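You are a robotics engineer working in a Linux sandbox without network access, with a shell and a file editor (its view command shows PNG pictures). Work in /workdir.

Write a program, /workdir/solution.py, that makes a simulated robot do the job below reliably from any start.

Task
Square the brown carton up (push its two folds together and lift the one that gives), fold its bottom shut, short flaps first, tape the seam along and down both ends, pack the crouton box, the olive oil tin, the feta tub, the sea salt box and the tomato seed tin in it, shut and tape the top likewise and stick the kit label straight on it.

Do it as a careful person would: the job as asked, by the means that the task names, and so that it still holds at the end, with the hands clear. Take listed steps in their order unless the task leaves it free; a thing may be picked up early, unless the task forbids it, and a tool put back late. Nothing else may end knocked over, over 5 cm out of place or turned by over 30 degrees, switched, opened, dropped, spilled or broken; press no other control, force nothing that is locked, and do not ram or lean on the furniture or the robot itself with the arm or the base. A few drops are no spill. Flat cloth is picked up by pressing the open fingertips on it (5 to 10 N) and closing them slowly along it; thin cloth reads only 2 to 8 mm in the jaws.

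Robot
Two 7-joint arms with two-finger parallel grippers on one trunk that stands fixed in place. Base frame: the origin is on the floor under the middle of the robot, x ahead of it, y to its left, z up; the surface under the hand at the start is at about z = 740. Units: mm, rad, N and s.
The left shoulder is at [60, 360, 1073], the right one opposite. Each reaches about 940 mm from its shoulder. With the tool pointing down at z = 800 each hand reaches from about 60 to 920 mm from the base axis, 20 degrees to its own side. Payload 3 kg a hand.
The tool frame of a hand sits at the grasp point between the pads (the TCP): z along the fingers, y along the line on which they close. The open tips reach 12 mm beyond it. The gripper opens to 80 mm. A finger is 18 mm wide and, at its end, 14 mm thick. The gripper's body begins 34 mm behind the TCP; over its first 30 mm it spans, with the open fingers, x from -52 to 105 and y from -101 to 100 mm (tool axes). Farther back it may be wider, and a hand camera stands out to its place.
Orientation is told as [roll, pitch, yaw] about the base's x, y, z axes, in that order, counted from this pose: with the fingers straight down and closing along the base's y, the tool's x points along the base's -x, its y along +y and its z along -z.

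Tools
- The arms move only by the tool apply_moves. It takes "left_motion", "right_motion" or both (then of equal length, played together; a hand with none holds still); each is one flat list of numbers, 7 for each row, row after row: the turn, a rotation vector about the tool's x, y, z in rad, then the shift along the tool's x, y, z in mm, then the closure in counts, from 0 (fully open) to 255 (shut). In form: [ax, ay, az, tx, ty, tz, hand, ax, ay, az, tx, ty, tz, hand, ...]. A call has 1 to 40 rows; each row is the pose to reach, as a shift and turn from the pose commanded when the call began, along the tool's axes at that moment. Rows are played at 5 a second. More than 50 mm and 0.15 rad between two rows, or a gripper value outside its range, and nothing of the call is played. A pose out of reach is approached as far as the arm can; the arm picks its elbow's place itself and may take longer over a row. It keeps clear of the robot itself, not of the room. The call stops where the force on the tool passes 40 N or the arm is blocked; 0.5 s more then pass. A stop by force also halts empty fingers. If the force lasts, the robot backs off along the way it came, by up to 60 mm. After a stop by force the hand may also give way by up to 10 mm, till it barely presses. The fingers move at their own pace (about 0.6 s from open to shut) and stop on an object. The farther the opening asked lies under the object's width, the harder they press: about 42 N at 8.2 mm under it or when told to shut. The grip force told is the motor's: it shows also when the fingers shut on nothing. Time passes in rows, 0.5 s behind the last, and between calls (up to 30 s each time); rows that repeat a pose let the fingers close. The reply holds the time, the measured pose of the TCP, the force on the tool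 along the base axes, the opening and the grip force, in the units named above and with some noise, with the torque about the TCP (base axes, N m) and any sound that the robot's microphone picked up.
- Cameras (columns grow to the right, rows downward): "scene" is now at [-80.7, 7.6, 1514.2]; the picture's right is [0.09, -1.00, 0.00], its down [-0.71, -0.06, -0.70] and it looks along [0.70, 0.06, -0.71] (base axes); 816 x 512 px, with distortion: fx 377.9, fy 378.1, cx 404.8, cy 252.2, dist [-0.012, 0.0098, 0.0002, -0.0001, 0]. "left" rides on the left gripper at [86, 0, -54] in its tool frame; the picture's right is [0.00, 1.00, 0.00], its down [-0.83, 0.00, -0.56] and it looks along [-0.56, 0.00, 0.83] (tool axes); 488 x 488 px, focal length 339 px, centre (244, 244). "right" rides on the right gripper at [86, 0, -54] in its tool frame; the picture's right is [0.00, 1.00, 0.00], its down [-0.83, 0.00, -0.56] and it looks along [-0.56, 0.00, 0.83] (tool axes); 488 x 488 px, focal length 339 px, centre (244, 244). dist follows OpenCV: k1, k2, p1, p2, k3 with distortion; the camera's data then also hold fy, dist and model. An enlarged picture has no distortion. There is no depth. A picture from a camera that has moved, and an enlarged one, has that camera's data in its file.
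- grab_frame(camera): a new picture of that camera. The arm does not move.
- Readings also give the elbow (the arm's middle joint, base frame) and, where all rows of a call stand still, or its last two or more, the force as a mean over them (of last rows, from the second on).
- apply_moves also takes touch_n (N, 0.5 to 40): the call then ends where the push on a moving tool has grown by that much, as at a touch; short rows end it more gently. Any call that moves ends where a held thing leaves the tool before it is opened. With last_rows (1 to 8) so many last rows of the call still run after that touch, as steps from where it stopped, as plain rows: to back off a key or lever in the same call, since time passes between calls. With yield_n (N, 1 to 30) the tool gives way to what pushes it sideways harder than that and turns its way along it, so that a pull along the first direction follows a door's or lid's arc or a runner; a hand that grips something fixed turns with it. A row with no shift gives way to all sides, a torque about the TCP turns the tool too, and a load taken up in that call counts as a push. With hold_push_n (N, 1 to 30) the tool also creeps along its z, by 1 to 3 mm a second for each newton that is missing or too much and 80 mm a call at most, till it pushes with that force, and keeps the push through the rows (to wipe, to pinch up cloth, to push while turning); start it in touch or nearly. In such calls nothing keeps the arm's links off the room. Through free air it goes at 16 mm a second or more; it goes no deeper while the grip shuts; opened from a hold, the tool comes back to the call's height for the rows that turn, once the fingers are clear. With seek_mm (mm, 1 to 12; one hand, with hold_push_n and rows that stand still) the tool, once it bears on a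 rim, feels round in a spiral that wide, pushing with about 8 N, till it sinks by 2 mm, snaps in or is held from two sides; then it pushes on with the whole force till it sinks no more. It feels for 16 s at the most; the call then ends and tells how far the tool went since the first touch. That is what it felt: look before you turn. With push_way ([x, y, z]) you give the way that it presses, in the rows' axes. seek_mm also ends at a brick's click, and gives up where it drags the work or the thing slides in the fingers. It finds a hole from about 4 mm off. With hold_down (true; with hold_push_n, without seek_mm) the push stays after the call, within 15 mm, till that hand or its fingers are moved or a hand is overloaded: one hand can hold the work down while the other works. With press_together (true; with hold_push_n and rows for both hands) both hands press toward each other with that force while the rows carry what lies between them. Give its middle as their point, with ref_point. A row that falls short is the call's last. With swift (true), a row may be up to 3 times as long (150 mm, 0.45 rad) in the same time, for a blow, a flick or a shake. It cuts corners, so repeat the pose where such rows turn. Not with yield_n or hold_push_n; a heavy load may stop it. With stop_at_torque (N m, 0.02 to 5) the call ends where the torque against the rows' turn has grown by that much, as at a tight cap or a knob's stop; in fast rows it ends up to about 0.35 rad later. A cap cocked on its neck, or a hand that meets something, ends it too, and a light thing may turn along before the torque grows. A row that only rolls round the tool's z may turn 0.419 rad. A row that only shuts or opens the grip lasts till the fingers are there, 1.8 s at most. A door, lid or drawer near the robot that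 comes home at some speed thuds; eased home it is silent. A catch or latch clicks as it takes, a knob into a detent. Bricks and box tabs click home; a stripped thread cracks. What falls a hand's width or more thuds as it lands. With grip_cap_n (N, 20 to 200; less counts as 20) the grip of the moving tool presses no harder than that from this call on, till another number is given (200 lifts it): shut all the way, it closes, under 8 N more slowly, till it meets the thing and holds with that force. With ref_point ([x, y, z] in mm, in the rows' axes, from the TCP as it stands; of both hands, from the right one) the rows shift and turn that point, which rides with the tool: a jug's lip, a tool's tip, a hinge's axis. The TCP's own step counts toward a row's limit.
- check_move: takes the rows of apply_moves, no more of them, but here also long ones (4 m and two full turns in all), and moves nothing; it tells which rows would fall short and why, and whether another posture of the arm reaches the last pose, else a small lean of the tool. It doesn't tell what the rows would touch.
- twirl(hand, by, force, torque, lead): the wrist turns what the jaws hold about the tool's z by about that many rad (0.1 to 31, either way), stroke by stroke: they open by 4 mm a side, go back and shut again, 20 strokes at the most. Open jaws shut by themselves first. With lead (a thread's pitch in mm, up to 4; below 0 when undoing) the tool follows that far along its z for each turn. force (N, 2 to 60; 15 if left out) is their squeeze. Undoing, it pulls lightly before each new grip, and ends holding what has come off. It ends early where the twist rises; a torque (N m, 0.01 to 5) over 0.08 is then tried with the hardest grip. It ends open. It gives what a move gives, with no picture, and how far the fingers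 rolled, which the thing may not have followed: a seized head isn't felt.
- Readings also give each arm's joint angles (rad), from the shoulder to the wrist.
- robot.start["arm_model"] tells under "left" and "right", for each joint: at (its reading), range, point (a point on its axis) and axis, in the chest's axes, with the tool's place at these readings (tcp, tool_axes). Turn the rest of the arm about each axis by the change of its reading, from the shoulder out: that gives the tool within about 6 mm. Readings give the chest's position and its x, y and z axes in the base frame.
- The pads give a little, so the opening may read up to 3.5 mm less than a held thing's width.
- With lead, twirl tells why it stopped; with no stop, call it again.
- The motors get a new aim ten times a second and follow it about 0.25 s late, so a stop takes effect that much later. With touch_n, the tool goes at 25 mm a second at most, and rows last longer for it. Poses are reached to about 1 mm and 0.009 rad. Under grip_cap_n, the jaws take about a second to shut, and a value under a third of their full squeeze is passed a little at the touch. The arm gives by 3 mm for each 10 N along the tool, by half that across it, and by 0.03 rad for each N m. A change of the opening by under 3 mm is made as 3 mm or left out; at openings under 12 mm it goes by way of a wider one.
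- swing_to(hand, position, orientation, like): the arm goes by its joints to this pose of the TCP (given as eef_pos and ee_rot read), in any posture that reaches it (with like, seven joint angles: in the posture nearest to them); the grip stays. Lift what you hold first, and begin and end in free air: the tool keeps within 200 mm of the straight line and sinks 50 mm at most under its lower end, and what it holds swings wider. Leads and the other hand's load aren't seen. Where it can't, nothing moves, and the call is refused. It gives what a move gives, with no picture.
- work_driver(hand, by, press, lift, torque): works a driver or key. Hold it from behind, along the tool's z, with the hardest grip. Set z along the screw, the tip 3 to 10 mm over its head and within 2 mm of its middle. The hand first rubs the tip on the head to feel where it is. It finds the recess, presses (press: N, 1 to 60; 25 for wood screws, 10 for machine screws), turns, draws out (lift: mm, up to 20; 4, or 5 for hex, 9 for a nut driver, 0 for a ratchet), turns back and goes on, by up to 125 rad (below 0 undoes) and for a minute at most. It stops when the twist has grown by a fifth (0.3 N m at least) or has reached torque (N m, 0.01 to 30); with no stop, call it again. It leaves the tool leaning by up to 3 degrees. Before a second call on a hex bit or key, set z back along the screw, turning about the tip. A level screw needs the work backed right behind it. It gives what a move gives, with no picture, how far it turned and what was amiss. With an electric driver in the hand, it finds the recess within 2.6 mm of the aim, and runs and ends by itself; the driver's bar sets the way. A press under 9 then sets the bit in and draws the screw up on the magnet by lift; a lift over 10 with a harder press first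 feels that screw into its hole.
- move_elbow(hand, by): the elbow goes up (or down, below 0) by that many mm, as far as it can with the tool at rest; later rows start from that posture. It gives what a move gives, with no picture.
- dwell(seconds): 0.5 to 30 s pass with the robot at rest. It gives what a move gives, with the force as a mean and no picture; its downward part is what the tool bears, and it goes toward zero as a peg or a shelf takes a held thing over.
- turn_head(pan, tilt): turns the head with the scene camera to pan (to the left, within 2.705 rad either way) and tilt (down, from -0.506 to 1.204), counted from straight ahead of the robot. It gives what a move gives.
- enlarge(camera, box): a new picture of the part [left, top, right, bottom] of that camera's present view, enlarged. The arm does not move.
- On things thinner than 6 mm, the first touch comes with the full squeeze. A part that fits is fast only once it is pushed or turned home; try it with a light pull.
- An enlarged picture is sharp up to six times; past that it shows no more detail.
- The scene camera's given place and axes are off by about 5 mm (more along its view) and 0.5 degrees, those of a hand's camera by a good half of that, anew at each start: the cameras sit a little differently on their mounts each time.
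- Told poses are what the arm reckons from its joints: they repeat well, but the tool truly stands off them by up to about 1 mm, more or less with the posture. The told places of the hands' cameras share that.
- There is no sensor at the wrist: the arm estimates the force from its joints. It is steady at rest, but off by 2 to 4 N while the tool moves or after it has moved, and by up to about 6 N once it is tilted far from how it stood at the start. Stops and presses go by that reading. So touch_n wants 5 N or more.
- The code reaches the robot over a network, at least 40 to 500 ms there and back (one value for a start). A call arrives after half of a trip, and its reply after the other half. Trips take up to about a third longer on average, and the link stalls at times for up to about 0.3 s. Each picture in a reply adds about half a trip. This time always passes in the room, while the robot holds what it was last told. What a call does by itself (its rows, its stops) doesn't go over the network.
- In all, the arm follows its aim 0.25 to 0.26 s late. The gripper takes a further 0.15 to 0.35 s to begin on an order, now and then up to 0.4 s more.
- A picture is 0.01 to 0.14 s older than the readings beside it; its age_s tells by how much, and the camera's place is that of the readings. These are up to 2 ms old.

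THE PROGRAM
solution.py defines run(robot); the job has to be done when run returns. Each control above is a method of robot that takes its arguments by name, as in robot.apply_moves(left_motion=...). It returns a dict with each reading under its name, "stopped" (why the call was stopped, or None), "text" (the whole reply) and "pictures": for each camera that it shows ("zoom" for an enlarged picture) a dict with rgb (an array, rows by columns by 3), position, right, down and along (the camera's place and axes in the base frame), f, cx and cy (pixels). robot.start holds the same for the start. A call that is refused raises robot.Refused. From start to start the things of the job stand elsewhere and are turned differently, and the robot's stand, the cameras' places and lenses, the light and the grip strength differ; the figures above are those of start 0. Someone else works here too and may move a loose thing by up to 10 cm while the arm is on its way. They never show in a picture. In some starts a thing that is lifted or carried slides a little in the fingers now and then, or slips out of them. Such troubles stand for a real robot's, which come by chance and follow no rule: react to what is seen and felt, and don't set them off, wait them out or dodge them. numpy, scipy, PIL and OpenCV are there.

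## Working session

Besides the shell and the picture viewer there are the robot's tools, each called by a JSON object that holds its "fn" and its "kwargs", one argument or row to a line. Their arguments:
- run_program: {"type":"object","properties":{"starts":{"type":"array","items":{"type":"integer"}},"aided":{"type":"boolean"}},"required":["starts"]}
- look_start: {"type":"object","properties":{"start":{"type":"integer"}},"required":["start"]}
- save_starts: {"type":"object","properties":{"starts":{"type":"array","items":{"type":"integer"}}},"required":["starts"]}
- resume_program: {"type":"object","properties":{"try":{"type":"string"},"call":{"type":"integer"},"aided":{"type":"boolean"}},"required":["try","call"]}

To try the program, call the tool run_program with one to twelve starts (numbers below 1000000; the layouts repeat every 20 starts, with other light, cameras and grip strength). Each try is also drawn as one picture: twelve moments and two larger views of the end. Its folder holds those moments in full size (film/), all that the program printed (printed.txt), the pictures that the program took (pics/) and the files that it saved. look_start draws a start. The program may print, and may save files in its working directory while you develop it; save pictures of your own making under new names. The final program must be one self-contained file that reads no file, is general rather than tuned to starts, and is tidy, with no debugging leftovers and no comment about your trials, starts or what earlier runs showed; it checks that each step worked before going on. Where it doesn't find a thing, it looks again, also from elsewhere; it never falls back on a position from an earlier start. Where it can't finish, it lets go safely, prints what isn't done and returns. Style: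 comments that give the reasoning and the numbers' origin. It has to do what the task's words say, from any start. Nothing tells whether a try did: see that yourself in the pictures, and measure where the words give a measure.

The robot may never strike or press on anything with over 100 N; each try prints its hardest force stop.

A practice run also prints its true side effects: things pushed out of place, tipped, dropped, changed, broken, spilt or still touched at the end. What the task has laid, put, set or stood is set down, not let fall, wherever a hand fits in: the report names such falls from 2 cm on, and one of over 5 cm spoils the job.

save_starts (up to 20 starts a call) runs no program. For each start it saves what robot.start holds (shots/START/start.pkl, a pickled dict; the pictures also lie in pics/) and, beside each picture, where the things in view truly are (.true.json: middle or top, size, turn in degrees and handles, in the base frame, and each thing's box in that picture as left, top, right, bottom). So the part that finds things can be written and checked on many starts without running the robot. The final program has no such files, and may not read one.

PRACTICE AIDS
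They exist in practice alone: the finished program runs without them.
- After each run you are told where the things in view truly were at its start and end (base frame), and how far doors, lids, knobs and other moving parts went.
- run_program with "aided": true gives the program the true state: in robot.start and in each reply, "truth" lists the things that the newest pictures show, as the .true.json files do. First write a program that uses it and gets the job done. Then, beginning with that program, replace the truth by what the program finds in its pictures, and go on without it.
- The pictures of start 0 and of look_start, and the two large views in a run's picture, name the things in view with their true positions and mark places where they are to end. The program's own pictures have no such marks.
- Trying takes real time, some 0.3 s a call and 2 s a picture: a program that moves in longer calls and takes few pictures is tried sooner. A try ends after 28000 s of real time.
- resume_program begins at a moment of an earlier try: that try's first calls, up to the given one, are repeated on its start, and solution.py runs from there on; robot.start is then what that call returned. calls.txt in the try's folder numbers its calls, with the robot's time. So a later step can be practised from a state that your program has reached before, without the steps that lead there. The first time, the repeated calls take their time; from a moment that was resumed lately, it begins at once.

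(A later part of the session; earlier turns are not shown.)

```bash
cd /workdir; cat src/40_steps.py src/45_plan.py
```

```text
# ---------------------------------------------------------------------------------------------
# Where the hands go on the carton
#
# It is 240 by 170 inside, of 3.5 mm card; its walls are 101 high and its flaps 87 long. The hinges
# lie on the inner faces, those of the long flaps 4 mm above those of the short ones.

CARD, LONG, SHORT, FLAP = 3.5, 240, 170, 87
END, FLANK = LONG / 2 + CARD, SHORT / 2 + CARD  # the outer faces, from the middle


def tip_on(point, normal, r, opening):
    """The step that puts the fingertips' rear edge at a point of a face with this outward normal.

    That edge is the one away from the camera. Where the front edge would cut into the face, the
    tips rest on that one.
    """
    return np.array(point, float) - r @ (-9, 0, 12) + normal * max(0, -18 * (r[:, 0] @ normal)), r, opening


def placed(step, origin, frame):
    return origin + frame @ step[0], frame @ step[1], step[2]


def pair(steps):
    """Steps of (left, right) as the two paths of a move."""
    return dict(zip(HANDS, zip(*steps)))


def leaning(side, lean):
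    """Fingers down, camera toward +y or -y, and the wrist leaning that way."""
    return axes((0, -side * sin(lean), -cos(lean)), (0, side * cos(lean), -sin(lean)))


# The fingers take the folds this far toward the bottom flaps. When the tube has been stood on end,
# the hands, then upright, end that much higher over the things on the table.
FOLD_OFFSET, FOLD_OPENING = 22, 20


def folds(flat, angle, gap=0, up=0):
    """Both hands at the folds of the carton as it opens; angle is that between its lower walls.

    The crease between the lower walls stays on the table. The right fold is the one that gives: the
    right fingers lean over it, so as to push on its upper layer, and lift it as they push. From 55
    degrees on the long wall rises too, which keeps the line between the folds level.
    """
    tilt = max(0, min(angle - 55, np.interp(angle, (55, 90, 120), (16, 35, 45))))
    crease = np.array([-FOLD_OFFSET, -35, TABLE + 5 + up])
    left = crease + Z + LONG * np.array([0, cos(tilt), sin(tilt)])
    right = crease + SHORT * np.array([0, -cos(angle - tilt), sin(angle - tilt)])
    # The arms give under the 10 N that it takes to start the folds; after that it takes 2 N.
    squeeze = (np.interp(angle, (2, 8, 14, 25, 60, 90), (2, 4, 3, 0, -2, -3)) - gap) * unit(left - right)
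    steps = []
    for side, point, lean, height in ((1, left, np.interp(angle - tilt, (55, 80, 90), (4, 35, 55)), 2.8),
                                      (-1, right, np.interp(angle, (0, 50, 90, 135), (-12, -20, 0, 50)), 9)):
        r = leaning(side, lean)
        step = (point - side * squeeze - r @ (-9, 0, 12 - height), r, FOLD_OPENING)
        steps.append(placed(step, np.r_[flat[:2], 0], rz(flat[2])))
    return steps


def tube_grip(centre, frame, gap, lean=78):
    """Both hands on the short walls of the tube, opened to its stop at 135 degrees.

    There it is rigid, and the folds lie straight across from each other. The fingers hold on a
    wall only within some 15 degrees of its normal.
    """
    return [placed(tip_on((-FOLD_OFFSET, s * (FLANK + gap), 8 * s), s * Y, leaning(s, lean), FOLD_OPENING), centre, frame)
            for s in (1, -1)]


def tube_release(xy, yaw):
    """The hands leave the tube that stands on end. It follows them for 45 mm."""
    return [tube_grip(np.r_[xy, TABLE + 137 + up], rz(yaw) @ ry(90), gap)
            for gap, up in ((-4, 0), (30, 0), (70, 25), (75, 190))]


class Carton:
    """The squared carton: x across the seam and away from the robot, y along it to the left.

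    Heights count from the hinges of the upper short flaps. Bottom up, it stands on its top flaps.
    """

    def __init__(self, xy, yaw, bottom_up, skew=0, flaps=(0, 0, 0, 0)):
        self.xy, self.yaw, self.bottom_up, self.skew = np.array(xy, float), yaw, bottom_up, skew
        self.flaps = np.array(flaps, float)  # near, far, right, left; 0 is upright and 90 is shut
        self.origin = np.r_[self.xy, TABLE + (182.5 if bottom_up else 98.5)]
        self.frame = rz(yaw)

    def step(self, step):
        return placed(step, self.origin, self.frame)

    def at(self, local):
        return self.origin + np.asarray(local, float) @ self.frame.T

    def block(self):
        """All the room that it takes up."""
        rise = FLAP * cos(min(self.flaps.min(), 90)) + 8
        return standing(self.xy, self.yaw, (2 * FLANK + 4, 2 * END + 4 + SHORT * abs(sin(self.skew)),
                                            self.origin[2] + rise - TABLE))

    def short_flap_grip(self, side, opening, up=0):
        """Jaws from above over a short flap, 30 mm down it."""
        return self.step((np.array([0, side * (END - CARD / 2), 69 + up]), rz(self.skew) @ DOWN, opening))

    def straddle(self, side, angle, radius, opening, roll=0, gap=0, out=0, up=0):
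        """A hand at one end, its jaws astride the near long flap's side edge.

        The inner finger is on the short flap, which stands at the angle, at the radius from its
        hinge. roll turns the hand with the long flap.
        """
        r = axes((0, -side * cos(25), -sin(25)), Z)
        along, normal = np.array([0, -side * sin(angle), cos(angle)]), np.array([0, side * cos(angle), sin(angle)])
        point = (-FLANK + CARD / 2, side * (LONG / 2 + out), up) + along * radius + normal * (CARD + gap)
        hinge = np.array([-SHORT / 2, 0, 4])
        return self.step(placed(shifted(tip_on(point, normal, r, opening), -hinge), hinge, ry(roll)))

    def push(self, side, angle, gap=0):
        """Shut fingers on a long flap (side -1: the near one), the camera turned outward.

        Both hands can then press side by side, back to back, so that neither turns the carton.
        """
        along, normal = np.array([-side * sin(angle), 0, cos(angle)]), np.array([side * cos(angle), 0, sin(angle)])
        point = (side * SHORT / 2, side * 24, 4) + along * 66 + normal * (CARD + gap)
        return self.step(tip_on(point, normal, axes((-side * sin(22), 0, -cos(22)), side * X), 0))

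    def hold(self, x, y, height, opening, lean=0):
        """The left fingers over the shut top, their camera and their lean toward the left end."""
        return self.step(tip_on((x, y, 7.5 + height), Z, leaning(1, lean), opening))

    def gun(self, y, height, angle):
        """The gun's origin and axes with its roller across the seam; at angle 0 it points down."""
        ahead = np.array([0, sin(angle), -cos(angle)])
        return self.at((0, y, 7.5 + height)), self.frame @ axes(-X, ahead)

    def inside(self, y, z, opening, lean=0):
        """A hand in the open carton. It is 157 deep with its camera and fits only at x = 26."""
        return self.at((26, y, z - self.origin[2])), self.frame @ rx(lean) @ DOWN, opening

    def label(self, laid, up=0, opening=0, away=0):
        """The left hand as it rolls the label out over the near flap and half of the tape."""
        r = axes((0, -cos(62), -sin(62)), X)
        return self.step((np.array([-42, laid - 57, 7.5 + up]) - r[:, 2] * (109.5 - laid + away), r, opening))


def wall_grip(centre, yaw, roll, gap, tilt=None):
    """Open jaws against both end walls; roll turns the carton over, about its seam.

    The wrists lean up by 12 degrees at both ends of the turn; the camera starts below.
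    """
    tilt = 12 * (roll / 90 - 1) if tilt is None else tilt
    return [placed(tip_on((0, s * (END + gap), 9), s * Y, axes((0, -s * cos(tilt), sin(tilt)), -Z), 80),
                   centre, rz(yaw) @ ry(roll)) for s in (1, -1)]


def turn_over(start, goal, height, gap=-3.3):
    """The steps that turn the carton over; it is held at this height when bottom up."""
    top = TABLE + 235  # its open flaps then clear the feeder
    steps = [wall_grip(np.r_[start.xy, z], start.yaw, 0, gap) for z in (height, top)]
    steps += [wall_grip(np.r_[start.xy + (goal.xy - start.xy) * u, top], start.yaw + (goal.yaw - start.yaw) * u,
                        180 * u, gap) for u in np.linspace(0, 1, 13)[1:]]
    return steps + [wall_grip(np.r_[goal.xy, 2 * TABLE + 190 - height], goal.yaw, 180, gap)]


# The jaws take the handle at its front end, near the gun's centre of weight. They lean 25 degrees
# toward the roller, which keeps the wrist within its range all the way round the carton.
GUN_GRIP = (np.array([-176, 32.7, 5.0]), ry(-25) @ DOWN @ rz(180), 0)

# The roller's way (y, height, the gun's angle): up the right end, along the seam, down the left end.
TAPE_WAY = [(-175, -50, 5), (-136, -50, 5), (-136, 12, 5), (0, 12, 5), (112, 12, 5), (112, 12, -58), (136, 12, -58),
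            (136, -62, -58), (136, -62, -35), (175, -30, -35)]


# ---------------------------------------------------------------------------------------------
# Choosing where to work

ROOM_NEEDED = 14  # between a hand and a thing: twice what the pictures and the arm may be off
WRIST_SKIN = np.array([(48 * cos(a), 48 * sin(a), z) for a in range(0, 360, 20) for z in range(-240, -110, 20)])


def underside(steps, boxes=()):
    """The lowest points, one for each 8 mm square, of the hands at the steps and of the blocks."""
    p = np.concatenate([np.r_[hand_points(s), s[0] + WRIST_SKIN @ s[1].T] for s in steps] + [skin(b) for b in boxes])
    p = p[p[:, 2].argsort()]
    return p[np.unique((p[:, :2] / 8).round(), axis=0, return_index=True)[1]]


def spread_out(points, places):
    """Points given about the origin, at each of the places (x, y, yaw)."""
    return points @ np.swapaxes(rz(places[:, 2]), 1, 2) + np.c_[places[:, :2], 0 * places[:, 2]][:, None]


def grid_of(xs, ys, yaws):
    return np.array(list(itertools.product(xs, ys, yaws)), float)


def crowding(points, places, things, need=ROOM_NEEDED):
    """For each thing, by how much it is too near to the points at each of the places."""
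    short = {}
    for name, boxes in things.items():
        low = points[points[:, 2] < max(b.at(Box.CORNERS * b.half)[:, 2].max() for b in boxes) + need]
        gap = np.full(len(places), float(need))
        if len(low):
            for i in range(0, len(places), 200):
                at = spread_out(low, places[i:i + 200])
                gap[i:i + 200] = np.min([b.distance(at).min(1) for b in boxes], 0)
        short[name] = np.maximum(0, need - gap)
    return short


def price(short, cleared=()):
    """What too little room costs. One of the goods can be set aside, at the price of 100 mm of way."""
    return sum(np.where(s > 3, 100, 10 * s) if name in GOODS else 15 * s + 3 * s * s
               for name, s in short.items() if name not in cleared)


def flat_block(flat):
    return standing(flat, flat[2], (275, 413, 13))


def squaring_zone():
    steps = [s for angle in (2, 20, 55, 75, 100, 126) for s in folds((0, 0, 0), angle)] + folds((0, 0, 0), 2, gap=9)
    return underside(steps)


def standing_zone(height):
    """The room for folding and taping the bottom, and for taking the carton to turn it over."""
    c = Carton((0, 0), 0, True)
    steps = [s for gap in (0, 12, 25) for s in wall_grip(np.array([0, 0, height]), 0, 0, gap)]
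    return underside(steps + [c.push(1, 0, 45), c.push(1, 90)], [standing((0, 0), 0, (205, 265, 10))])


def upright_zone(height):
    """The room for setting the carton down, and for shutting, taping and labelling its top."""
    c = Carton((0, 0), 0, False)
    steps = [s for gap in (0, 20) for s in wall_grip(np.array([0, 0, 2 * TABLE + 190 - height]), 0, 180, gap)]
    boxes = [standing((0, 0), 0, (195, 260, 10))]
    turned = underside(steps, boxes)
    steps = [c.straddle(s, 89.5, 22.5, 0, roll, up=up) for s in (1, -1) for roll, up in ((0, 0), (38, 0))]
    steps += [c.straddle(1, 89.5, 22.5, 0, 54, up=42, out=out) for out in (0, 50)]
    steps += [c.straddle(-1, 89.5, 22.5, 0, 34, up=25, out=50), c.push(1, 0, 45), c.push(1, 90)]
    steps += [c.hold(0, 105, 0, 70, 50), c.label(85.5, away=40)]
    for way in TAPE_WAY:
        steps.append(placed(GUN_GRIP, *c.gun(*way)))
        boxes += gun_boxes(*c.gun(*way))
    return turned, underside(steps, boxes)
```

```bash
cd /workdir; cat dev/lib0.py dev/e13.py dev/e14.py dev/fold.py
```

```text
import numpy as np, cv2, json, pickle
from scipy.spatial.transform import Rotation as Rot, Slerp
R0=np.diag([-1.,1,-1])
def rpy2R(r): return Rot.from_euler('xyz',r).as_matrix()@R0
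def R2rpy(R): return Rot.from_matrix(R@R0).as_euler('xyz')
def Rz(a): return Rot.from_rotvec([0,0,a]).as_matrix()
def Rx(a): return Rot.from_rotvec([a,0,0]).as_matrix()
def Ry(a): return Rot.from_rotvec([0,a,0]).as_matrix()
def unit(v): v=np.asarray(v,float); return v/np.linalg.norm(v)
def frame(z,x):
    z=unit(z); x=np.asarray(x,float); x=unit(x-z*(x@z)); return np.c_[x,np.cross(z,x),z]
rad=np.radians
class B:
    def __init__(s,robot):
        s.r=robot; s.last=robot.start; s.cmd={}; s.g={}
        for h in ('left','right'):
            s.cmd[h]=s.pose(h); s.g[h]=0 if s.last[h+'_opening']>78 else 255
        s.n=0
    def pose(s,h): return np.array(s.last[h+'_eef_pos'],float), rpy2R(s.last[h+'_ee_rot'])
    def F(s,h): return np.array(s.last[h+'_ft_force'])
    def rows(s,h,poses):
        p0,Rc=s.cmd[h]; out=[]
        for p,R,g in poses:
            out+=list(Rot.from_matrix(Rc.T@R).as_rotvec())+list(Rc.T@(p-p0))+[g]
        return [float(v) for v in out]
    def dense(s,paths,step=48,astep=0.145):
        out={h:[] for h in paths}; prev={h:s.cmd[h] for h in paths}
        for i in range(len(next(iter(paths.values())))):
            n=1; rv={}
            for h,P in paths.items():
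                rv[h]=Rot.from_matrix(prev[h][1].T@P[i][1]).as_rotvec()
                n=max(n,int(np.ceil(np.linalg.norm(P[i][0]-prev[h][0])/step)),int(np.ceil(np.linalg.norm(rv[h])/astep)))
            for h,P in paths.items():
                p0,Rc=prev[h]; p,R,g=P[i]
                out[h]+=[(p0+(p-p0)*k/n,Rc@Rot.from_rotvec(rv[h]*k/n).as_matrix(),g) for k in range(1,n+1)]; prev[h]=(p,R)
        return out
    def play(s,paths,**kw):
        paths=s.dense(paths,50,0.15)
        n=len(next(iter(paths.values())))
        for i in range(0,n,40):
            a={h+'_motion':s.rows(h,P[i:i+40]) for h,P in paths.items()}
            s.last=s.r.apply_moves(**a,**kw)
            for h,P in paths.items():
                p,R,g=P[i:i+40][-1]; s.cmd[h]=(p,R); s.g[h]=g
            if s.last['stopped']:
                print('STOP',s.last['stopped'][:90])
                for h in paths: s.cmd[h]=s.pose(h)
                break
            bad=[h for h in paths if np.linalg.norm(s.pose(h)[0]-s.cmd[h][0])>15 or Rot.from_matrix(s.pose(h)[1].T@s.cmd[h][1]).magnitude()>0.1]
            if bad:
                print('SHORT',bad,[np.round(s.last[h+'_joint angles'],2).tolist() for h in bad],[l for l in s.last['text'].split('\n') if not l.startswith(('left_','right_','chest','head','time','truth','left j','right j'))][:4])
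                raise SystemExit
        return s.last
    def go(s,step=45,astep=0.14,hold=0,left=None,right=None,**kw):
        T={h:t for h,t in (('left',left),('right',right)) if t is not None}
        n=1; TT={}
        for h,t in T.items():
            p=np.array(t[0],float) if t[0] is not None else s.cmd[h][0]
            R=t[1] if len(t)>1 and t[1] is not None else s.cmd[h][1]
            g=t[2] if len(t)>2 else s.g[h]
            TT[h]=(p,R,g)
            rv=Rot.from_matrix(s.cmd[h][1].T@R).as_rotvec()
            n=max(n,int(np.ceil(np.linalg.norm(p-s.cmd[h][0])/step)),int(np.ceil(np.linalg.norm(rv)/astep)))
        paths={}
        for h,(p,R,g) in TT.items():
            p0,Rc=s.cmd[h]; rv=Rot.from_matrix(Rc.T@R).as_rotvec()
            paths[h]=[(p0+(p-p0)*k/n,Rc@Rot.from_rotvec(rv*k/n).as_matrix(),g) for k in range(1,n+1)]+[(p,R,g)]*hold
        return s.play(paths,**kw)
    def swing(s,h,p,R,like=None):
        kw={} if like is None else dict(like=[float(v) for v in like])
        s.last=s.r.swing_to(hand=h,position=[float(v) for v in p],orientation=[float(v) for v in R2rpy(R)],**kw)
        s.cmd[h]=s.pose(h)
    def show(s,tag=''):
        L=s.last
        print(tag,'t',L['time'],*[f"{h[0]}:{' '.join('%.0f'%v for v in L[h+'_eef_pos'])} F {' '.join('%.0f'%v for v in L[h+'_ft_force'])} o{L[h+'_opening']:.0f}" for h in ('left','right')])
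    def pic(s,cam,name=None):
        r=s.r.grab_frame(camera=cam); p=r['pictures'][cam]
        if name: s.save(p,name)
        return p
    def zoom(s,cam,box,name=None):
        r=s.r.enlarge(camera=cam,box=[int(v) for v in box]); p=r['pictures']['zoom']
        if name: s.save(p,name)
        return p
    def save(s,p,name):
        cv2.imwrite(name+'.png',p['rgb'][...,::-1]); pickle.dump(p,open(name+'.pkl','wb'))
def proj(c,P):
    d=np.asarray(P,float)-np.array(c['position'])
    z=d@np.array(c['along'])
    return np.stack([c['cx']+c['f']*(d@np.array(c['right']))/z,c['cy']+c['f']*(d@np.array(c['down']))/z],-1)
def boxat(c,P,w,h=None):
    u=proj(c,P); h=h or w; H,W=c['rgb'].shape[:2]
    x=np.clip(u[0]-w/2,0,W-w); y=np.clip(u[1]-h/2,0,H-h)
    return [x,y,x+w,y+h]
CAMP=np.array([86,0,-54.]); CAMZ=unit([-0.562,0,0.827])
def campose(eye,target,downhint):
    """tool pose with camera at eye looking at target"""
    z=unit(np.array(target,float)-eye); d=np.array(downhint,float); d=unit(d-z*(d@z)); r=np.cross(d,z)
    Ct=np.c_[[0,1,0],unit([-0.827,0,-0.562]),CAMZ]
    R=np.c_[r,d,z]@Ct.T
    return np.array(eye,float)-R@CAMP,R
def truth(r,name):
    T=r['truth']
    if isinstance(T,dict): T=T.get('things',T)
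    for t in T:
        if t['name']==name: return t
def angles(b,tag=''):
    T=b.get('truth') or []
    if isinstance(T,dict): T=T.get('things',T)
    out=[]
    for t in T:
        if 'now' in t:
            if abs(t['now'])>0.5: out.append(''.join(w[0] for w in t['name'].split()[2:])+f"={t['now']:.0f}")
        elif t['name']=='brown carton': out.append(f"C {' '.join('%.0f'%v for v in t['centre'])} y{t['yaw']:.0f} t{t['tilt']}")
    print('   ',tag,'; '.join(sorted(out)))
def snap(b,name,P,w=300,h=188,cam='scene'):
    if not hasattr(b,'sc'): b.sc=b.pic('scene')
    b.last_saved=b.last
    r=b.r.enlarge(camera='scene',box=[int(v) for v in boxat(b.sc,P,w,h)])
    b.n+=1; cv2.imwrite(f's{b.n:02d}_{name}.png',r['pictures']['zoom']['rgb'][...,::-1])
    b.show(name); angles(r)
def prep(b,h,P,lift=130,back=0):
    "swing to above the first pose of P in the posture that suits the whole path"
    p,R=P[0][:2]; pre=p+[0,0,lift]-R[:,2]*back
    m,Q=best_path([(pre,R),((pre+p)/2,R)]+[x[:2] for x in P],h)
    print('prep',h,'%.2f'%m)
    b.swing(h,pre,R,Q[0])
def tip(c,R,r=4):
    "TCP that puts the centre of the inner tip corner at c"
    return np.array(c,float)-R@np.array([-(9-r),0,12-r])
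def run(robot):
    b=B(robot)
    X=419
    C=[X,-80,850]
    def hand(side,phi,y,z,up):
        zz=np.array([0,-side*np.sin(phi),-np.cos(phi)])
        R=frame(zz,[0,side,0])
        inw=np.array([0,-side*np.cos(phi),np.sin(phi)])
        return np.array([X,y,z])-zz*(12-up)-inw*9,R,255
    L=lambda y,z,phi=10:hand(1,rad(phi),y,z,2); Rt=lambda y,z,phi=-12:hand(-1,rad(phi),y,z,9)
    yl,yr=125,-285
    b.go(left=L(yl+12,850),right=Rt(yr-12,850))
    b.go(left=L(yl+8,756),right=Rt(yr-8,761))
    b.go(left=L(yl+8,746),right=Rt(yr-8,751),step=3,hold=1)
    b.go(left=L(yl-2,746),right=Rt(yr+2,751),step=3,hold=1)
    def state(th,tau=None,By=-115):
        tau=max(0,min(th-55,np.interp(th,[55,90,120,135],[16,35,45,45]))) if tau is None else tau
        t,u=rad(th),rad(tau); Bz=745
        sq=np.interp(th,[2,8,14,25,60,90],[2,4,3,0,-2,-3])
        A=np.array([By+240*np.cos(u),Bz+1+240*np.sin(u)]); Cc=np.array([By-170*np.cos(t-u),Bz+170*np.sin(t-u)])
        d=unit(A-Cc); A=A-d*sq; Cc=Cc+d*sq
        lp=np.interp(th-tau,[55,80,90],[10,35,55]); rp=np.interp(th,[0,50,90,135],[-12,-20,0,50])
        return L(A[0],A[1],lp),Rt(Cc[0],Cc[1],rp)
    def pl(S,name=None):
        S+=S[-1:]*2
        b.play({'left':[s[0] for s in S],'right':[s[1] for s in S]})
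        if name: snap(b,name,C,360,226)
    pl([state(t) for t in np.r_[np.linspace(2,30,12),np.linspace(34,126,24)]],'126')
    def grip(c,Rb,gap,lean=(55,50)):
        out=[]
        for side,ph in zip((1,-1),lean):
            ph=rad(ph); R=frame([0,-side*np.sin(ph),-np.cos(ph)],[0,side*np.cos(ph),-np.sin(ph)])
            p=tip([0,side*(88.5+4+gap),side*8],R)
            out.append((np.array(c)+Rb@p,Rb@R,255))
        return out
    c=np.array([X,-30,915.]); I=np.eye(3)
    print(b.cmd['left'][0],b.cmd['right'][0],[g[0] for g in grip(c,I,8)])
    pl([grip(c,I,8)]); b.show()
    for gap in (2,0,-2,-4): pl([grip(c,I,gap)]); b.show(f'gap{gap}')
    G=-4
    pl([grip(c+[0,-50*k,90*k],I,G,(55+15*k,50+30*k)) for k in np.linspace(0,1,8)],'lift')
    c2=c+[0,-50,90]; ln=(70,80)
    pl([grip(c2,Ry(rad(a)),G,ln) for a in np.linspace(0,90,16)],'turned')
    Rb=Rz(rad(20))@Ry(rad(90))
    pl([grip(c2+[0,0,-100*k],Rz(rad(20*k))@Ry(rad(90)),G,ln) for k in np.linspace(0,1,6)]+[grip([X,-80,z],Rb,G,ln) for z in (892,885,882,880,878,877)],'down')
    pl([grip([X,-80,877],Rb,g,ln) for g in np.linspace(0,85,15)],'rel')
    pl([grip([X,-80,1100],Rb,160,ln)],'up')
def run(robot):
    b=B(robot); Z=np.array([0,0,1.])
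    C=[419,-80,900]
    def pl(S,name=None,hold=2):
        S=S+S[-1:]*hold
        b.play({'left':[s[0] for s in S],'right':[s[1] for s in S]})
        if name: snap(b,name,C,360,226)
    pL=np.array([466,34,991.]); pR=np.array([372,-191,991.]); R=Rz(rad(-10))@R0
    b.go(left=(pL+[0,60,90],R,0),right=(pR+[0,-60,90],R,0))
    b.go(left=(pL+[0,0,50],R,100),right=(pR+[0,0,50],R,100))
    b.go(left=(pL,),right=(pR,),step=20,hold=1)
    b.go(left=(None,None,255),right=(None,None,255),hold=3); snap(b,'grip',C,360,226)
    def two(psi,z,g,sk=0):
        Q=Rz(rad(psi)); u=Rz(rad(psi+sk))@[0,121.75,0]; c=np.array([419,-80,z])
        return (c+u,Q@R0,g),(c-u,Q@R0,g)
    pl([two(-10,1000,255,-13)]+[two(-10+40*k,1000,255,-13*(1-k)) for k in np.linspace(0,1,10)]+[two(30,995,255),two(30,991,255)],'sq')
    pl([two(30,991,120)]*3+[two(30,1045,120)],'open')
    Q=Rz(rad(30)); O=np.array([419,-80,876+46.5])
    def push(a,r=60,gap=0,lam=45):
        out=[]; a=rad(a); la=rad(lam)
        for s in (1,-1):
            d=np.array([0,-s*np.sin(a),np.cos(a)]); n=np.array([0,s*np.cos(a),np.sin(a)])
            z=np.array([0,-s*np.sin(la),-np.cos(la)]); R=frame(z,[-1,0,0])
            sup=-(z@n)*12+abs(R[:,1]@n)*12
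            p=np.array([26,s*120,0])+d*r+n*(3.5+sup+gap)
            out.append((O+Q@p,Q@R,255))
        return out
    l,r=push(0,gap=30); pl([((l[0]+70*Z,)+l[1:],(r[0]+70*Z,)+r[1:]),(l,r)],'pre')
    pl([push(0,gap=10)]+[push(a) for a in np.arange(0,31,5)],'30')
    pl([push(a) for a in np.arange(35,61,5)],'60')
    pl([push(a) for a in np.arange(65,91,5)],'90')
    pl([push(a) for a in np.arange(85,9,-5)],'back')
    b.last=robot.dwell(seconds=10); snap(b,'wait',C,360,226)
Z=np.array([0,0,1.])
def gv(op): return int(round(255*(1-op/80)))
class Box:
    def __init__(k,c,psi,z,f=-1): k.Q=Rz(rad(psi)); k.O=np.array([*c,z]); k.f=f
    def W(k,p,R,g): return k.O+k.Q@np.array(p,float),k.Q@R,g
    def endR(k,s,tau=25):
        t=rad(tau); return frame([0,-s*np.cos(t),-np.sin(t)],[0,-s*np.sin(t),np.cos(t)])
    def h8(k,s,a,r,g,roll=0,gap=0,out=0,up=0):
        a=rad(a); R=k.endR(s); f=k.f
        d=np.array([0,-s*np.sin(a),np.cos(a)]); n=np.array([0,s*np.cos(a),np.sin(a)])
        cs=[R@[x,0,7.5] for x in (-4.5,4.5)]
        m=min(v@n for v in cs)
        p=np.array([f*86.75,s*(120+out),up])+d*r+n*(3.5+4.5+gap)-cs[0]+n*(cs[0]@n-m)
        H=np.array([f*85,0,4]); Qr=Ry(-f*rad(roll))
        return k.W(H+Qr@(p-H),Qr@R,g)
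    def push(k,s,al,a,r=60,gap=0,lam=15):
        a=rad(a); la=rad(lam)
        d=np.array([-s*np.sin(a),0,np.cos(a)]); n=np.array([s*np.cos(a),0,np.sin(a)])
        R=frame([-s*np.sin(la),0,-np.cos(la)],[-1,0,0])
        sup=-(R[:,2]@n)*7.5+abs(R[:,0]@n)*4.5+4.5
        return k.W(np.array([s*85,al,4])+d*r+n*(3.5+sup+gap),R,255)
def mk(b,C):
    def pl(S,name=None,hold=2):
        if isinstance(S,list): S={'left':[s[0] for s in S],'right':[s[1] for s in S]}
        b.play({h:P+P[-1:]*hold for h,P in S.items()})
        if name: snap(b,name,C,300,188)
    return pl
def J(b): print([np.round(b.last[h+'_joint angles'],1).tolist() for h in ('left','right')])
def fold(b,k,pl):
    two=lambda *a,**kw:(k.h8(1,*a,**kw),k.h8(-1,*a,**kw))
    G=178
    l,r=two(0,35,G,gap=40)
    b.go(left=(l[0]+130*Z,k.Q@Rz(rad(80))@R0),right=(r[0]+130*Z,k.Q@Rz(rad(-80))@R0))
    b.go(left=(l[0]+100*Z,l[1]),right=(r[0]+100*Z,r[1]))
    pl([(l,r)])
    pl([two(0,35,G,gap=8)]+[two(a,35,G) for a in np.arange(0,26,5)])
    pl([two(25,35,232)]*2)
    pl([two(a,np.interp(a,[25,70,85],[35,19,21]),232) for a in np.arange(30,86,5)])
    pl([two(85,21,255)]*2)
    pl([two(85,21,255,r) for r in np.arange(0,39,3.8)],'r38')
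    H=lambda s,g,roll,**kw:k.h8(s,85,21,g,roll,**kw)
    pl({'left':[H(1,215,38)]*2})
    pl({'left':[H(1,215,34,up=u) for u in (5,12,25,42)]})
    pl({'left':[H(1,255,34,up=42)]*2},'lre')
    pl({'right':[H(-1,215,38)]*2})
    pl({'right':[H(-1,215,34,up=u) for u in (5,12,25)]+[H(-1,190,34,up=25,out=o) for o in (10,25,50)]},'rout')
    pl({'left':[H(1,255,a,up=42) for a in (40,45,50,54)]},'r54')
    al=-64
    A=lambda a,**kw:k.push(-1,al,a,lam=20,**kw)
    p,R=b.cmd['right']; b.go(right=(p+[0,-40,140],R,255))
    b.go(right=(A(53,gap=25)[0]+[0,-60,130],A(53)[1]))
    pl({'right':[A(53,gap=70),A(53,gap=25),A(53,gap=8),A(53,gap=3),A(53,gap=0)]},'take')
    pl({'left':[H(1,185,54,up=42)]*2},'lopen')
    pl({'left':[H(1,185,54,up=42,out=o) for o in (10,25,50)]},'lout')
    pl({'right':[A(a) for a in np.arange(55,91,5)]+[A(90,gap=g) for g in (-2,-4)]},'n90')
    Bf=lambda a,**kw:k.push(1,-al,a,lam=8,**kw)
    p,R=b.cmd['left']; b.go(left=(p+[0,40,140],R,255))
    b.go(left=(Bf(0,gap=25)[0]+[0,80,130],Bf(0)[1]))
    b.go(left=(Bf(0,gap=25)[0]+[0,0,70],Bf(0)[1]))
    pl({'left':[Bf(0,gap=25),Bf(0,gap=6)]+[Bf(a) for a in np.arange(0,41,5)]},'f40')
    pl({'left':[Bf(a) for a in np.arange(45,91,5)]+[Bf(90,gap=-3)]},'f90'); J(b)
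    pl([(Bf(a),A(a)) for a in np.arange(88,29,-5)]+[(Bf(30,gap=60),A(30,gap=60))],'rest')
```

```bash
cd /workdir; for f in tape e22 e24 e25 e26 e27 e29 flip e30; do echo "#### $f"; cat dev/$f.py; done
```

```text
#### tape
BETA=25
GRIP=np.array([-176,34.8,5.])
RG=Ry(-rad(BETA))@R0@Rz(np.pi)
def gunpose(o,G,g=255): return np.array(o,float)+G@GRIP,G@RG,g
def gunat(k,al,h,an,x=0):
    an=rad(an); a=np.array([0,np.sin(an),-np.cos(an)]); kk=np.array([-1.,0,0]); G=np.c_[a,np.cross(kk,a),kk]
    return gunpose(k.O+k.Q@[x,al,7.5+h],k.Q@G)
def holdpose(k,al,h,x=0,g=0,yaw=-90):
    return k.W([x,al,7.5+12+h],Rz(rad(yaw))@R0,g)
GUNB=np.array([[0,0,0,35],[-105,60,0,62],[-50,25,0,45],[-220,35,0,25],[-275,35,0,25]],float)
def gunload(): return np.c_[(GUNB[:,:3]-GRIP)@RG,GUNB[:,3]]
def heard(b): return ' '.join(l[7:] for l in b.last['text'].split('\n') if l.startswith('heard'))
def roller(b,k):
    p,R=b.pose('right'); return k.Q.T@(p-(R@RG.T)@GRIP-k.O)-[0,0,7.5]
def leanhold(k,al,h,lean=50,g=60):
    R=Rx(-rad(lean))@Rz(rad(-90))@R0
    sup=abs(R[2,2])*7.5+abs(R[2,0])*4.5+4.5
    return k.W([0,al,7.5+sup+h],R,g)
#### e22
def run(robot):
    b=B(robot); b.g={'left':255,'right':255}
    k=Box((471,-50),28,922.5); pl=mk(b,[471,-50,930])
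    boxes=[(np.array([471,-50,870.]),k.Q,np.array([90,125,125])),(np.array([790,-110,870.]),np.eye(3),np.array([100,215,140]))]
    G0=Rz(rad(-11)); O=np.array([444,-428,769.])+G0@[141.5,-48.7,0]
    p,R,_=gunpose(O,G0)
    b.go(left=(b.cmd['left'][0]+[0,200,100],None),right=(b.cmd['right'][0]+[0,-100,100],None,100))
    m,Q=best_path([(p+[0,0,z],R) for z in (100,70,40,0)],'right',extra=lambda C,r:np.where(C[:,3:5,1].mean(1)<-400,99,-9)); print(m,np.round(Q[0],1))
    jmove(b,'right',Q[0],boxes,end=(p+[0,0,100],R))
    b.go(right=(p-R[:,2]*40,R,100)); b.go(right=(p,R,110),step=10,hold=2)
    b.go(right=(None,None,255),hold=3); snap(b,'grip',O+[-120,30,0],150,94)
    b.go(right=(p+[0,0,30],),step=8); b.go(right=(p+[30,0,120],),hold=2); J(b)
    P=[gunat(k,-200,-40,20),gunat(k,-136,-50,20),gunat(k,-136,12,20)]+[gunat(k,al,12,an) for al,an in ((-100,15),(-50,10),(0,0),(50,-10),(100,-20),(124,-35),(130,-45))]+[gunat(k,136,h,-55) for h in (0,-30,-60)]
    m,Q=best_path([x[:2] for x in P],'right',jump=0.6); print(m,np.round(Q[[0,3,-1]],1))
    jmove(b,'right',Q[0],boxes,gunload(),end=P[0][:2]); J(b)
    b.go(left=holdpose(k,80,130)); b.go(left=holdpose(k,80,55))
    pl({'left':[holdpose(k,80,h) for h in (45,35,25,18,12,8,4,0,-2,-4)]},'held'); J(b)
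    b.go(right=gunat(k,-170,-50,20),hold=2); snap(b,'pre',[500,-120,930],300,188)
#### e24
def run(robot):
    b=B(robot); b.g={'left':0,'right':255}
    k=Box((471,-50),28,922.5); C=[500,-100,930]
    def st(tag,P,**kw):
        b.play({'right':P+P[-1:]},**kw); print(tag,*np.round(roller(b,k)[1:]),'F',*np.round(k.Q.T@b.F('right')-F0,1)[1:],'o',b.last['right_opening'],heard(b))
    b.go(left=holdpose(k,80,70),step=12); b.go(left=leanhold(k,105,70)); b.play({'left':[leanhold(k,105,h) for h in (55,45,35,25,18,12,8,4,0,-3,-5,-5,-5)]}); b.show('held'); angles(b.last)
    b.go(right=gunat(k,-170,40,0)); b.go(right=gunat(k,-100,30,-25),hold=2); F0=k.Q.T@b.F('right'); print(F0)
    for h in (12,10,8,6,3):
        st('dn%d'%h,[gunat(k,-100,h,-25)])
        if heard(b): break
    h-=0.5
    st('roll',[gunat(k,al,h,-25) for al in np.arange(-100,-69,5)]); snap(b,'roll',C,160,100)
    for u in (5,10,20): st('lift%d'%u,[gunat(k,-70+u,h+u,-25)])
    snap(b,'lift',C,160,100)
    st('down',[gunat(k,-45,h+u,-25) for u in (15,10,5,2,0)])
    st('roll',[gunat(k,al,h,-25) for al in np.arange(-45,-29,5)]); snap(b,'roll2',C,160,100)
    for an in range(-20,50,5):
        st('an%d'%an,[gunat(k,-30,h+2,an)])
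        if 'snap' in heard(b): break
    st('off',[gunat(k,-30,h+60,an)]); snap(b,'end',C,160,100)
#### e25
def run(robot):
    b=B(robot); b.g={'left':60,'right':255}
    k=Box((470,-51),28,922.5); C=[500,-100,930]
    def st(tag,P,**kw):
        b.play({'right':P+P[-1:]},**kw); print(tag,*np.round(roller(b,k)[1:]),'F',*np.round(k.Q.T@b.F('right')-F0,1)[1:],'o',b.last['right_opening'],heard(b))
    F0=np.array([1,-2.3,-4]); an=5
    b.go(right=gunat(k,-165,30,an)); b.go(right=gunat(k,-160,-45,an))
    st('in',[gunat(k,al,-45,an) for al in (-145,-140,-136,-133)])
    for al in (-131,-129,-127,-125):
        st('p%d'%al,[gunat(k,al,-45,an)])
        if heard(b): break
    a0=al+1
    for h in (-30,-15,-5): st('h%d'%h,[gunat(k,a0,h-d,an) for d in (10,5,0)])
    for t in (20,45,70,90):
        w=np.array([-np.cos(rad(t)),np.sin(rad(t))])
        st('c%d'%t,[gunat(k,-123.5+12*w[0]+(a0+135.5)*(-w[0]),-3+12*w[1]-2.5*w[1],an)])
    st('top',[gunat(k,al,6.5,an) for al in np.arange(-120,-89,6)])
    st('off',[gunat(k,-90,70,an)]); snap(b,'end',C,160,100)
#### e26
def run(robot):
    b=B(robot); b.g={'left':60,'right':255}
    k=Box((469.5,-51),28,922.5); C=[450,0,930]
    def st(tag,P,**kw):
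        b.play({'right':P+P[-1:]},**kw); print(tag,*np.round(roller(b,k)[1:]),'F',*np.round(k.Q.T@b.F('right')-F0,1)[1:],'o',b.last['right_opening'],heard(b))
    F0=np.array([1,-2.3,-4]); X=8
    g=lambda al,h,an:gunat(k,al,h,an,X)
    st('dn',[g(-85,h,5) for h in (40,20,12,9,6.5)])
    st('top',[g(al,6.5,5) for al in np.arange(-80,-19,10)])
    b.go(left=leanhold(k,105,40),step=6); b.go(left=leanhold(k,260,160)); b.go(left=leanhold(k,400,200)); angles(b.last,'left gone')
    st('top',[g(al,6.5,5) for al in np.arange(-10,111,10)]); snap(b,'end',C,160,100)
    st('edge',[g(al,7,5) for al in (115,120,125)]); 
    st('over',[g(al,8,5) for al in (135,145,155,165)]); snap(b,'over',C,160,100)
    for an in (12,20,28,35):
        st('an%d'%an,[g(165,8,an)])
        if 'snap' in heard(b): break
    else:
        for h in (3,-2,-7):
            st('h%d'%h,[g(165,h,an)])
            if 'snap' in heard(b): break
    st('off',[g(175,50,20)]); snap(b,'end',C,160,100); J(b)
#### e27
def run(robot):
    b=B(robot); b.g={'left':200,'right':255}
    k=Box((469,-52),28,922.5); C=[420,50,920]
    def st(tag,P,**kw):
        b.play({'right':P+P[-1:]},**kw); print(tag,*np.round(roller(b,k)[1:]),'F',*np.round(k.Q.T@b.F('right')-F0,1)[1:],'o',b.last['right_opening'],heard(b))
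    X=4; an=-58; F0=0; sag=np.zeros(3)
    g=lambda al,h,an:gunat(k,al-0.8-sag[1],h-3.5-sag[2],an,X)
    angles(b.last); b.show('start')
    st('up',[g(112,30,an)]); F0=k.Q.T@b.F('right'); sag=roller(b,k)-[X,111.2,26.5]; print(sag)
    b.go(left=holdpose(k,-50,12,45,200),hold=2); b.show('pre'); b.play({'left':[holdpose(k,-50,h,45,200) for h in (6,2,0,-2,-4,-6,-8,-9,-9,-9)]}); b.show('held')
    st('top',[g(112,15,an),g(112,10,an),g(112,7,an),g(118,7,an)])
    st('cor',[g(123.5+15*np.sin(rad(t)),15*np.cos(rad(t)),an) for t in (0,30,60,90)]+[g(138.5,-12,an)])
    for al in (135,133,131.5): st('in',[g(al,-12,an)])
    for h in (-25,-40,-52): st('h%d'%h,[g(131.5,h+8,an),g(131.5,h+4,an),g(131.5,h,an)])
    angles(b.last)
    for an in (-52,-47,-43,-39,-35):
        st('an%d'%an,[g(131.5,-52,an)])
        if 'snap' in heard(b): break
    st('off',[g(150,-50,an),g(175,-30,an),g(175,40,an)])
    boxes=[(np.array([469,-52,835.]),k.Q,np.array([90,125,95])),(np.array([790,-110,870.]),np.eye(3),np.array([100,215,140]))]
    b.go(left=(b.cmd['left'][0]+[0,0,120],))
    jmove(b,'left',np.array([-0.218,-0.354,0.016,2.436,0.009,1.061,-0.204]),boxes,oload=gunload())
    b.go(right=gunat(k,150,60,-10)); b.go(right=gunat(k,-200,60,5))
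    snap(b,'end',[420,50,880],130,82)
#### e29
def run(robot):
    b=B(robot); b.g={'left':200,'right':255}
    k=Box((470,-53),29,922.5); C=[470,-53,900]
    boxes=[(np.array([470,-53,835.]),k.Q,np.array([90,125,95])),(np.array([790,-110,870.]),np.eye(3),np.array([100,215,140]))]
    G0=Rz(rad(2)); O=np.array([448,-406,769.])+G0@[141.5,-48.7,0]
    p,R,_=gunpose(O,G0)
    m,Q=best_path([(p+[0,0,z],R) for z in (100,70,40,0)],'right',extra=lambda C,r:np.where(C[:,3:5,1].mean(1)<-400,99,-9)); print(m,np.round(Q[0],1))
    jmove(b,'right',Q[0],boxes,gunload(),end=(p+[0,0,100],R))
    b.go(right=(p+[0,0,20],R),hold=1); b.show()
    b.go(right=(p+[0,0,0],R),step=3,hold=2); b.show()
    b.go(right=(None,None,110),hold=3); b.go(right=(p-R[:,2]*60,)); b.go(right=(p+[0,0,150],)); 
    S=flippath([470,-53],[490,-50],29,10,-3)
    pre=flipgrip([470,-53,850],29,0,-45,40)
    for i,h in enumerate(('left','right')):
        m,Q=best_path([pre[i][:2]]+[s[i][:2] for s in S],h,jump=0.6); print(h,m,np.round(Q[[0,-1]],1))
        jmove(b,h,Q[0],boxes,end=pre[i][:2]); b.go(**{h:(None,None,0)},hold=2)
    pl=mk(b,C)
    snap(b,'pre',C,300,188); J(b)
    pl([flipgrip([470,-53,850],29,0,-45,g) for g in (20,10,5,2,0,-2,-3)],'grip')
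    pl(S[:5],'lift'); pl(S[5:17],'half'); J(b); pl(S[17:29],'over'); J(b); pl(S[29:],'down')
    pl([flipgrip([490,-50,819],10,180,30,g) for g in (0,5,20,50)],'rel')
#### flip
def flipgrip(c,psi,roll,tau,gap,g=0):
    """tau>0: wrist on the camera's far side (camera up when roll=180)"""
    Q=Rz(rad(psi))@Ry(rad(roll)); out=[]; t=rad(tau)
    for s in (1,-1):
        R=frame([0,-s*np.cos(t),np.sin(t)],[0,-s*np.sin(t),-np.cos(t)])
        side=np.sign(tau)
        cen=np.array([0,s*(123.5+4.5+gap),-4.5*(side+t)*1.0])
        p=cen-R@[side*4.5,0,7.5]
        out.append((np.array(c)+Q@p,Q@R,g))
    return out
def flippath(c0,c1,psi0,psi1,gap=-3,z0=855,t0=-33,t1=27):
    S=[]
    for z in (5,15,40,70,960-z0): S.append(flipgrip([*c0,z0+z],psi0,0,t0,gap))
    for u in np.linspace(0,1,25)[1:]:
        c=np.array(c0)+(np.array(c1)-c0)*u
        S.append(flipgrip([*c,960],psi0+(psi1-psi0)*u,180*u,np.interp(u,[0,.5,1],[t0,0,t1]),gap))
    ze=740+930-z0
    for z in (930,900,870,ze+25,ze+12,ze+6,ze+3,ze+1,ze-1): S.append(flipgrip([*c1,z],psi1,180,t1,gap))
    return S
#### e30
def run(robot):
    b=B(robot); b.g={'left':0,'right':0}
    C=[470,-53,900]
    S=flippath([470,-53],[490,-50],29,10,-2.5,z0=865,t0=-12,t1=12)
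    pl=mk(b,C)
    pl([flipgrip([470,-53,865],29,0,-12,g) for g in (30,10,5,2,0,-2.5)],'grip')
    pl(S[:5],'lift'); pl(S[5:17],'half'); J(b); pl(S[17:29],'over'); J(b); pl(S[29:-4],'down')
    for t in (16,20,24,27): pl([flipgrip([490,-50,817],10,180,t,-2.5)],'t%d'%t)
    pl([flipgrip([490,-50,z],10,180,27,-2.5) for z in (812,809,807,805)],'set')
    pl([flipgrip([490,-50,805],10,180,27,g) for g in (0,5,20,40)]+[flipgrip([490,-50,900],10,180,27,60)],'rel')
```

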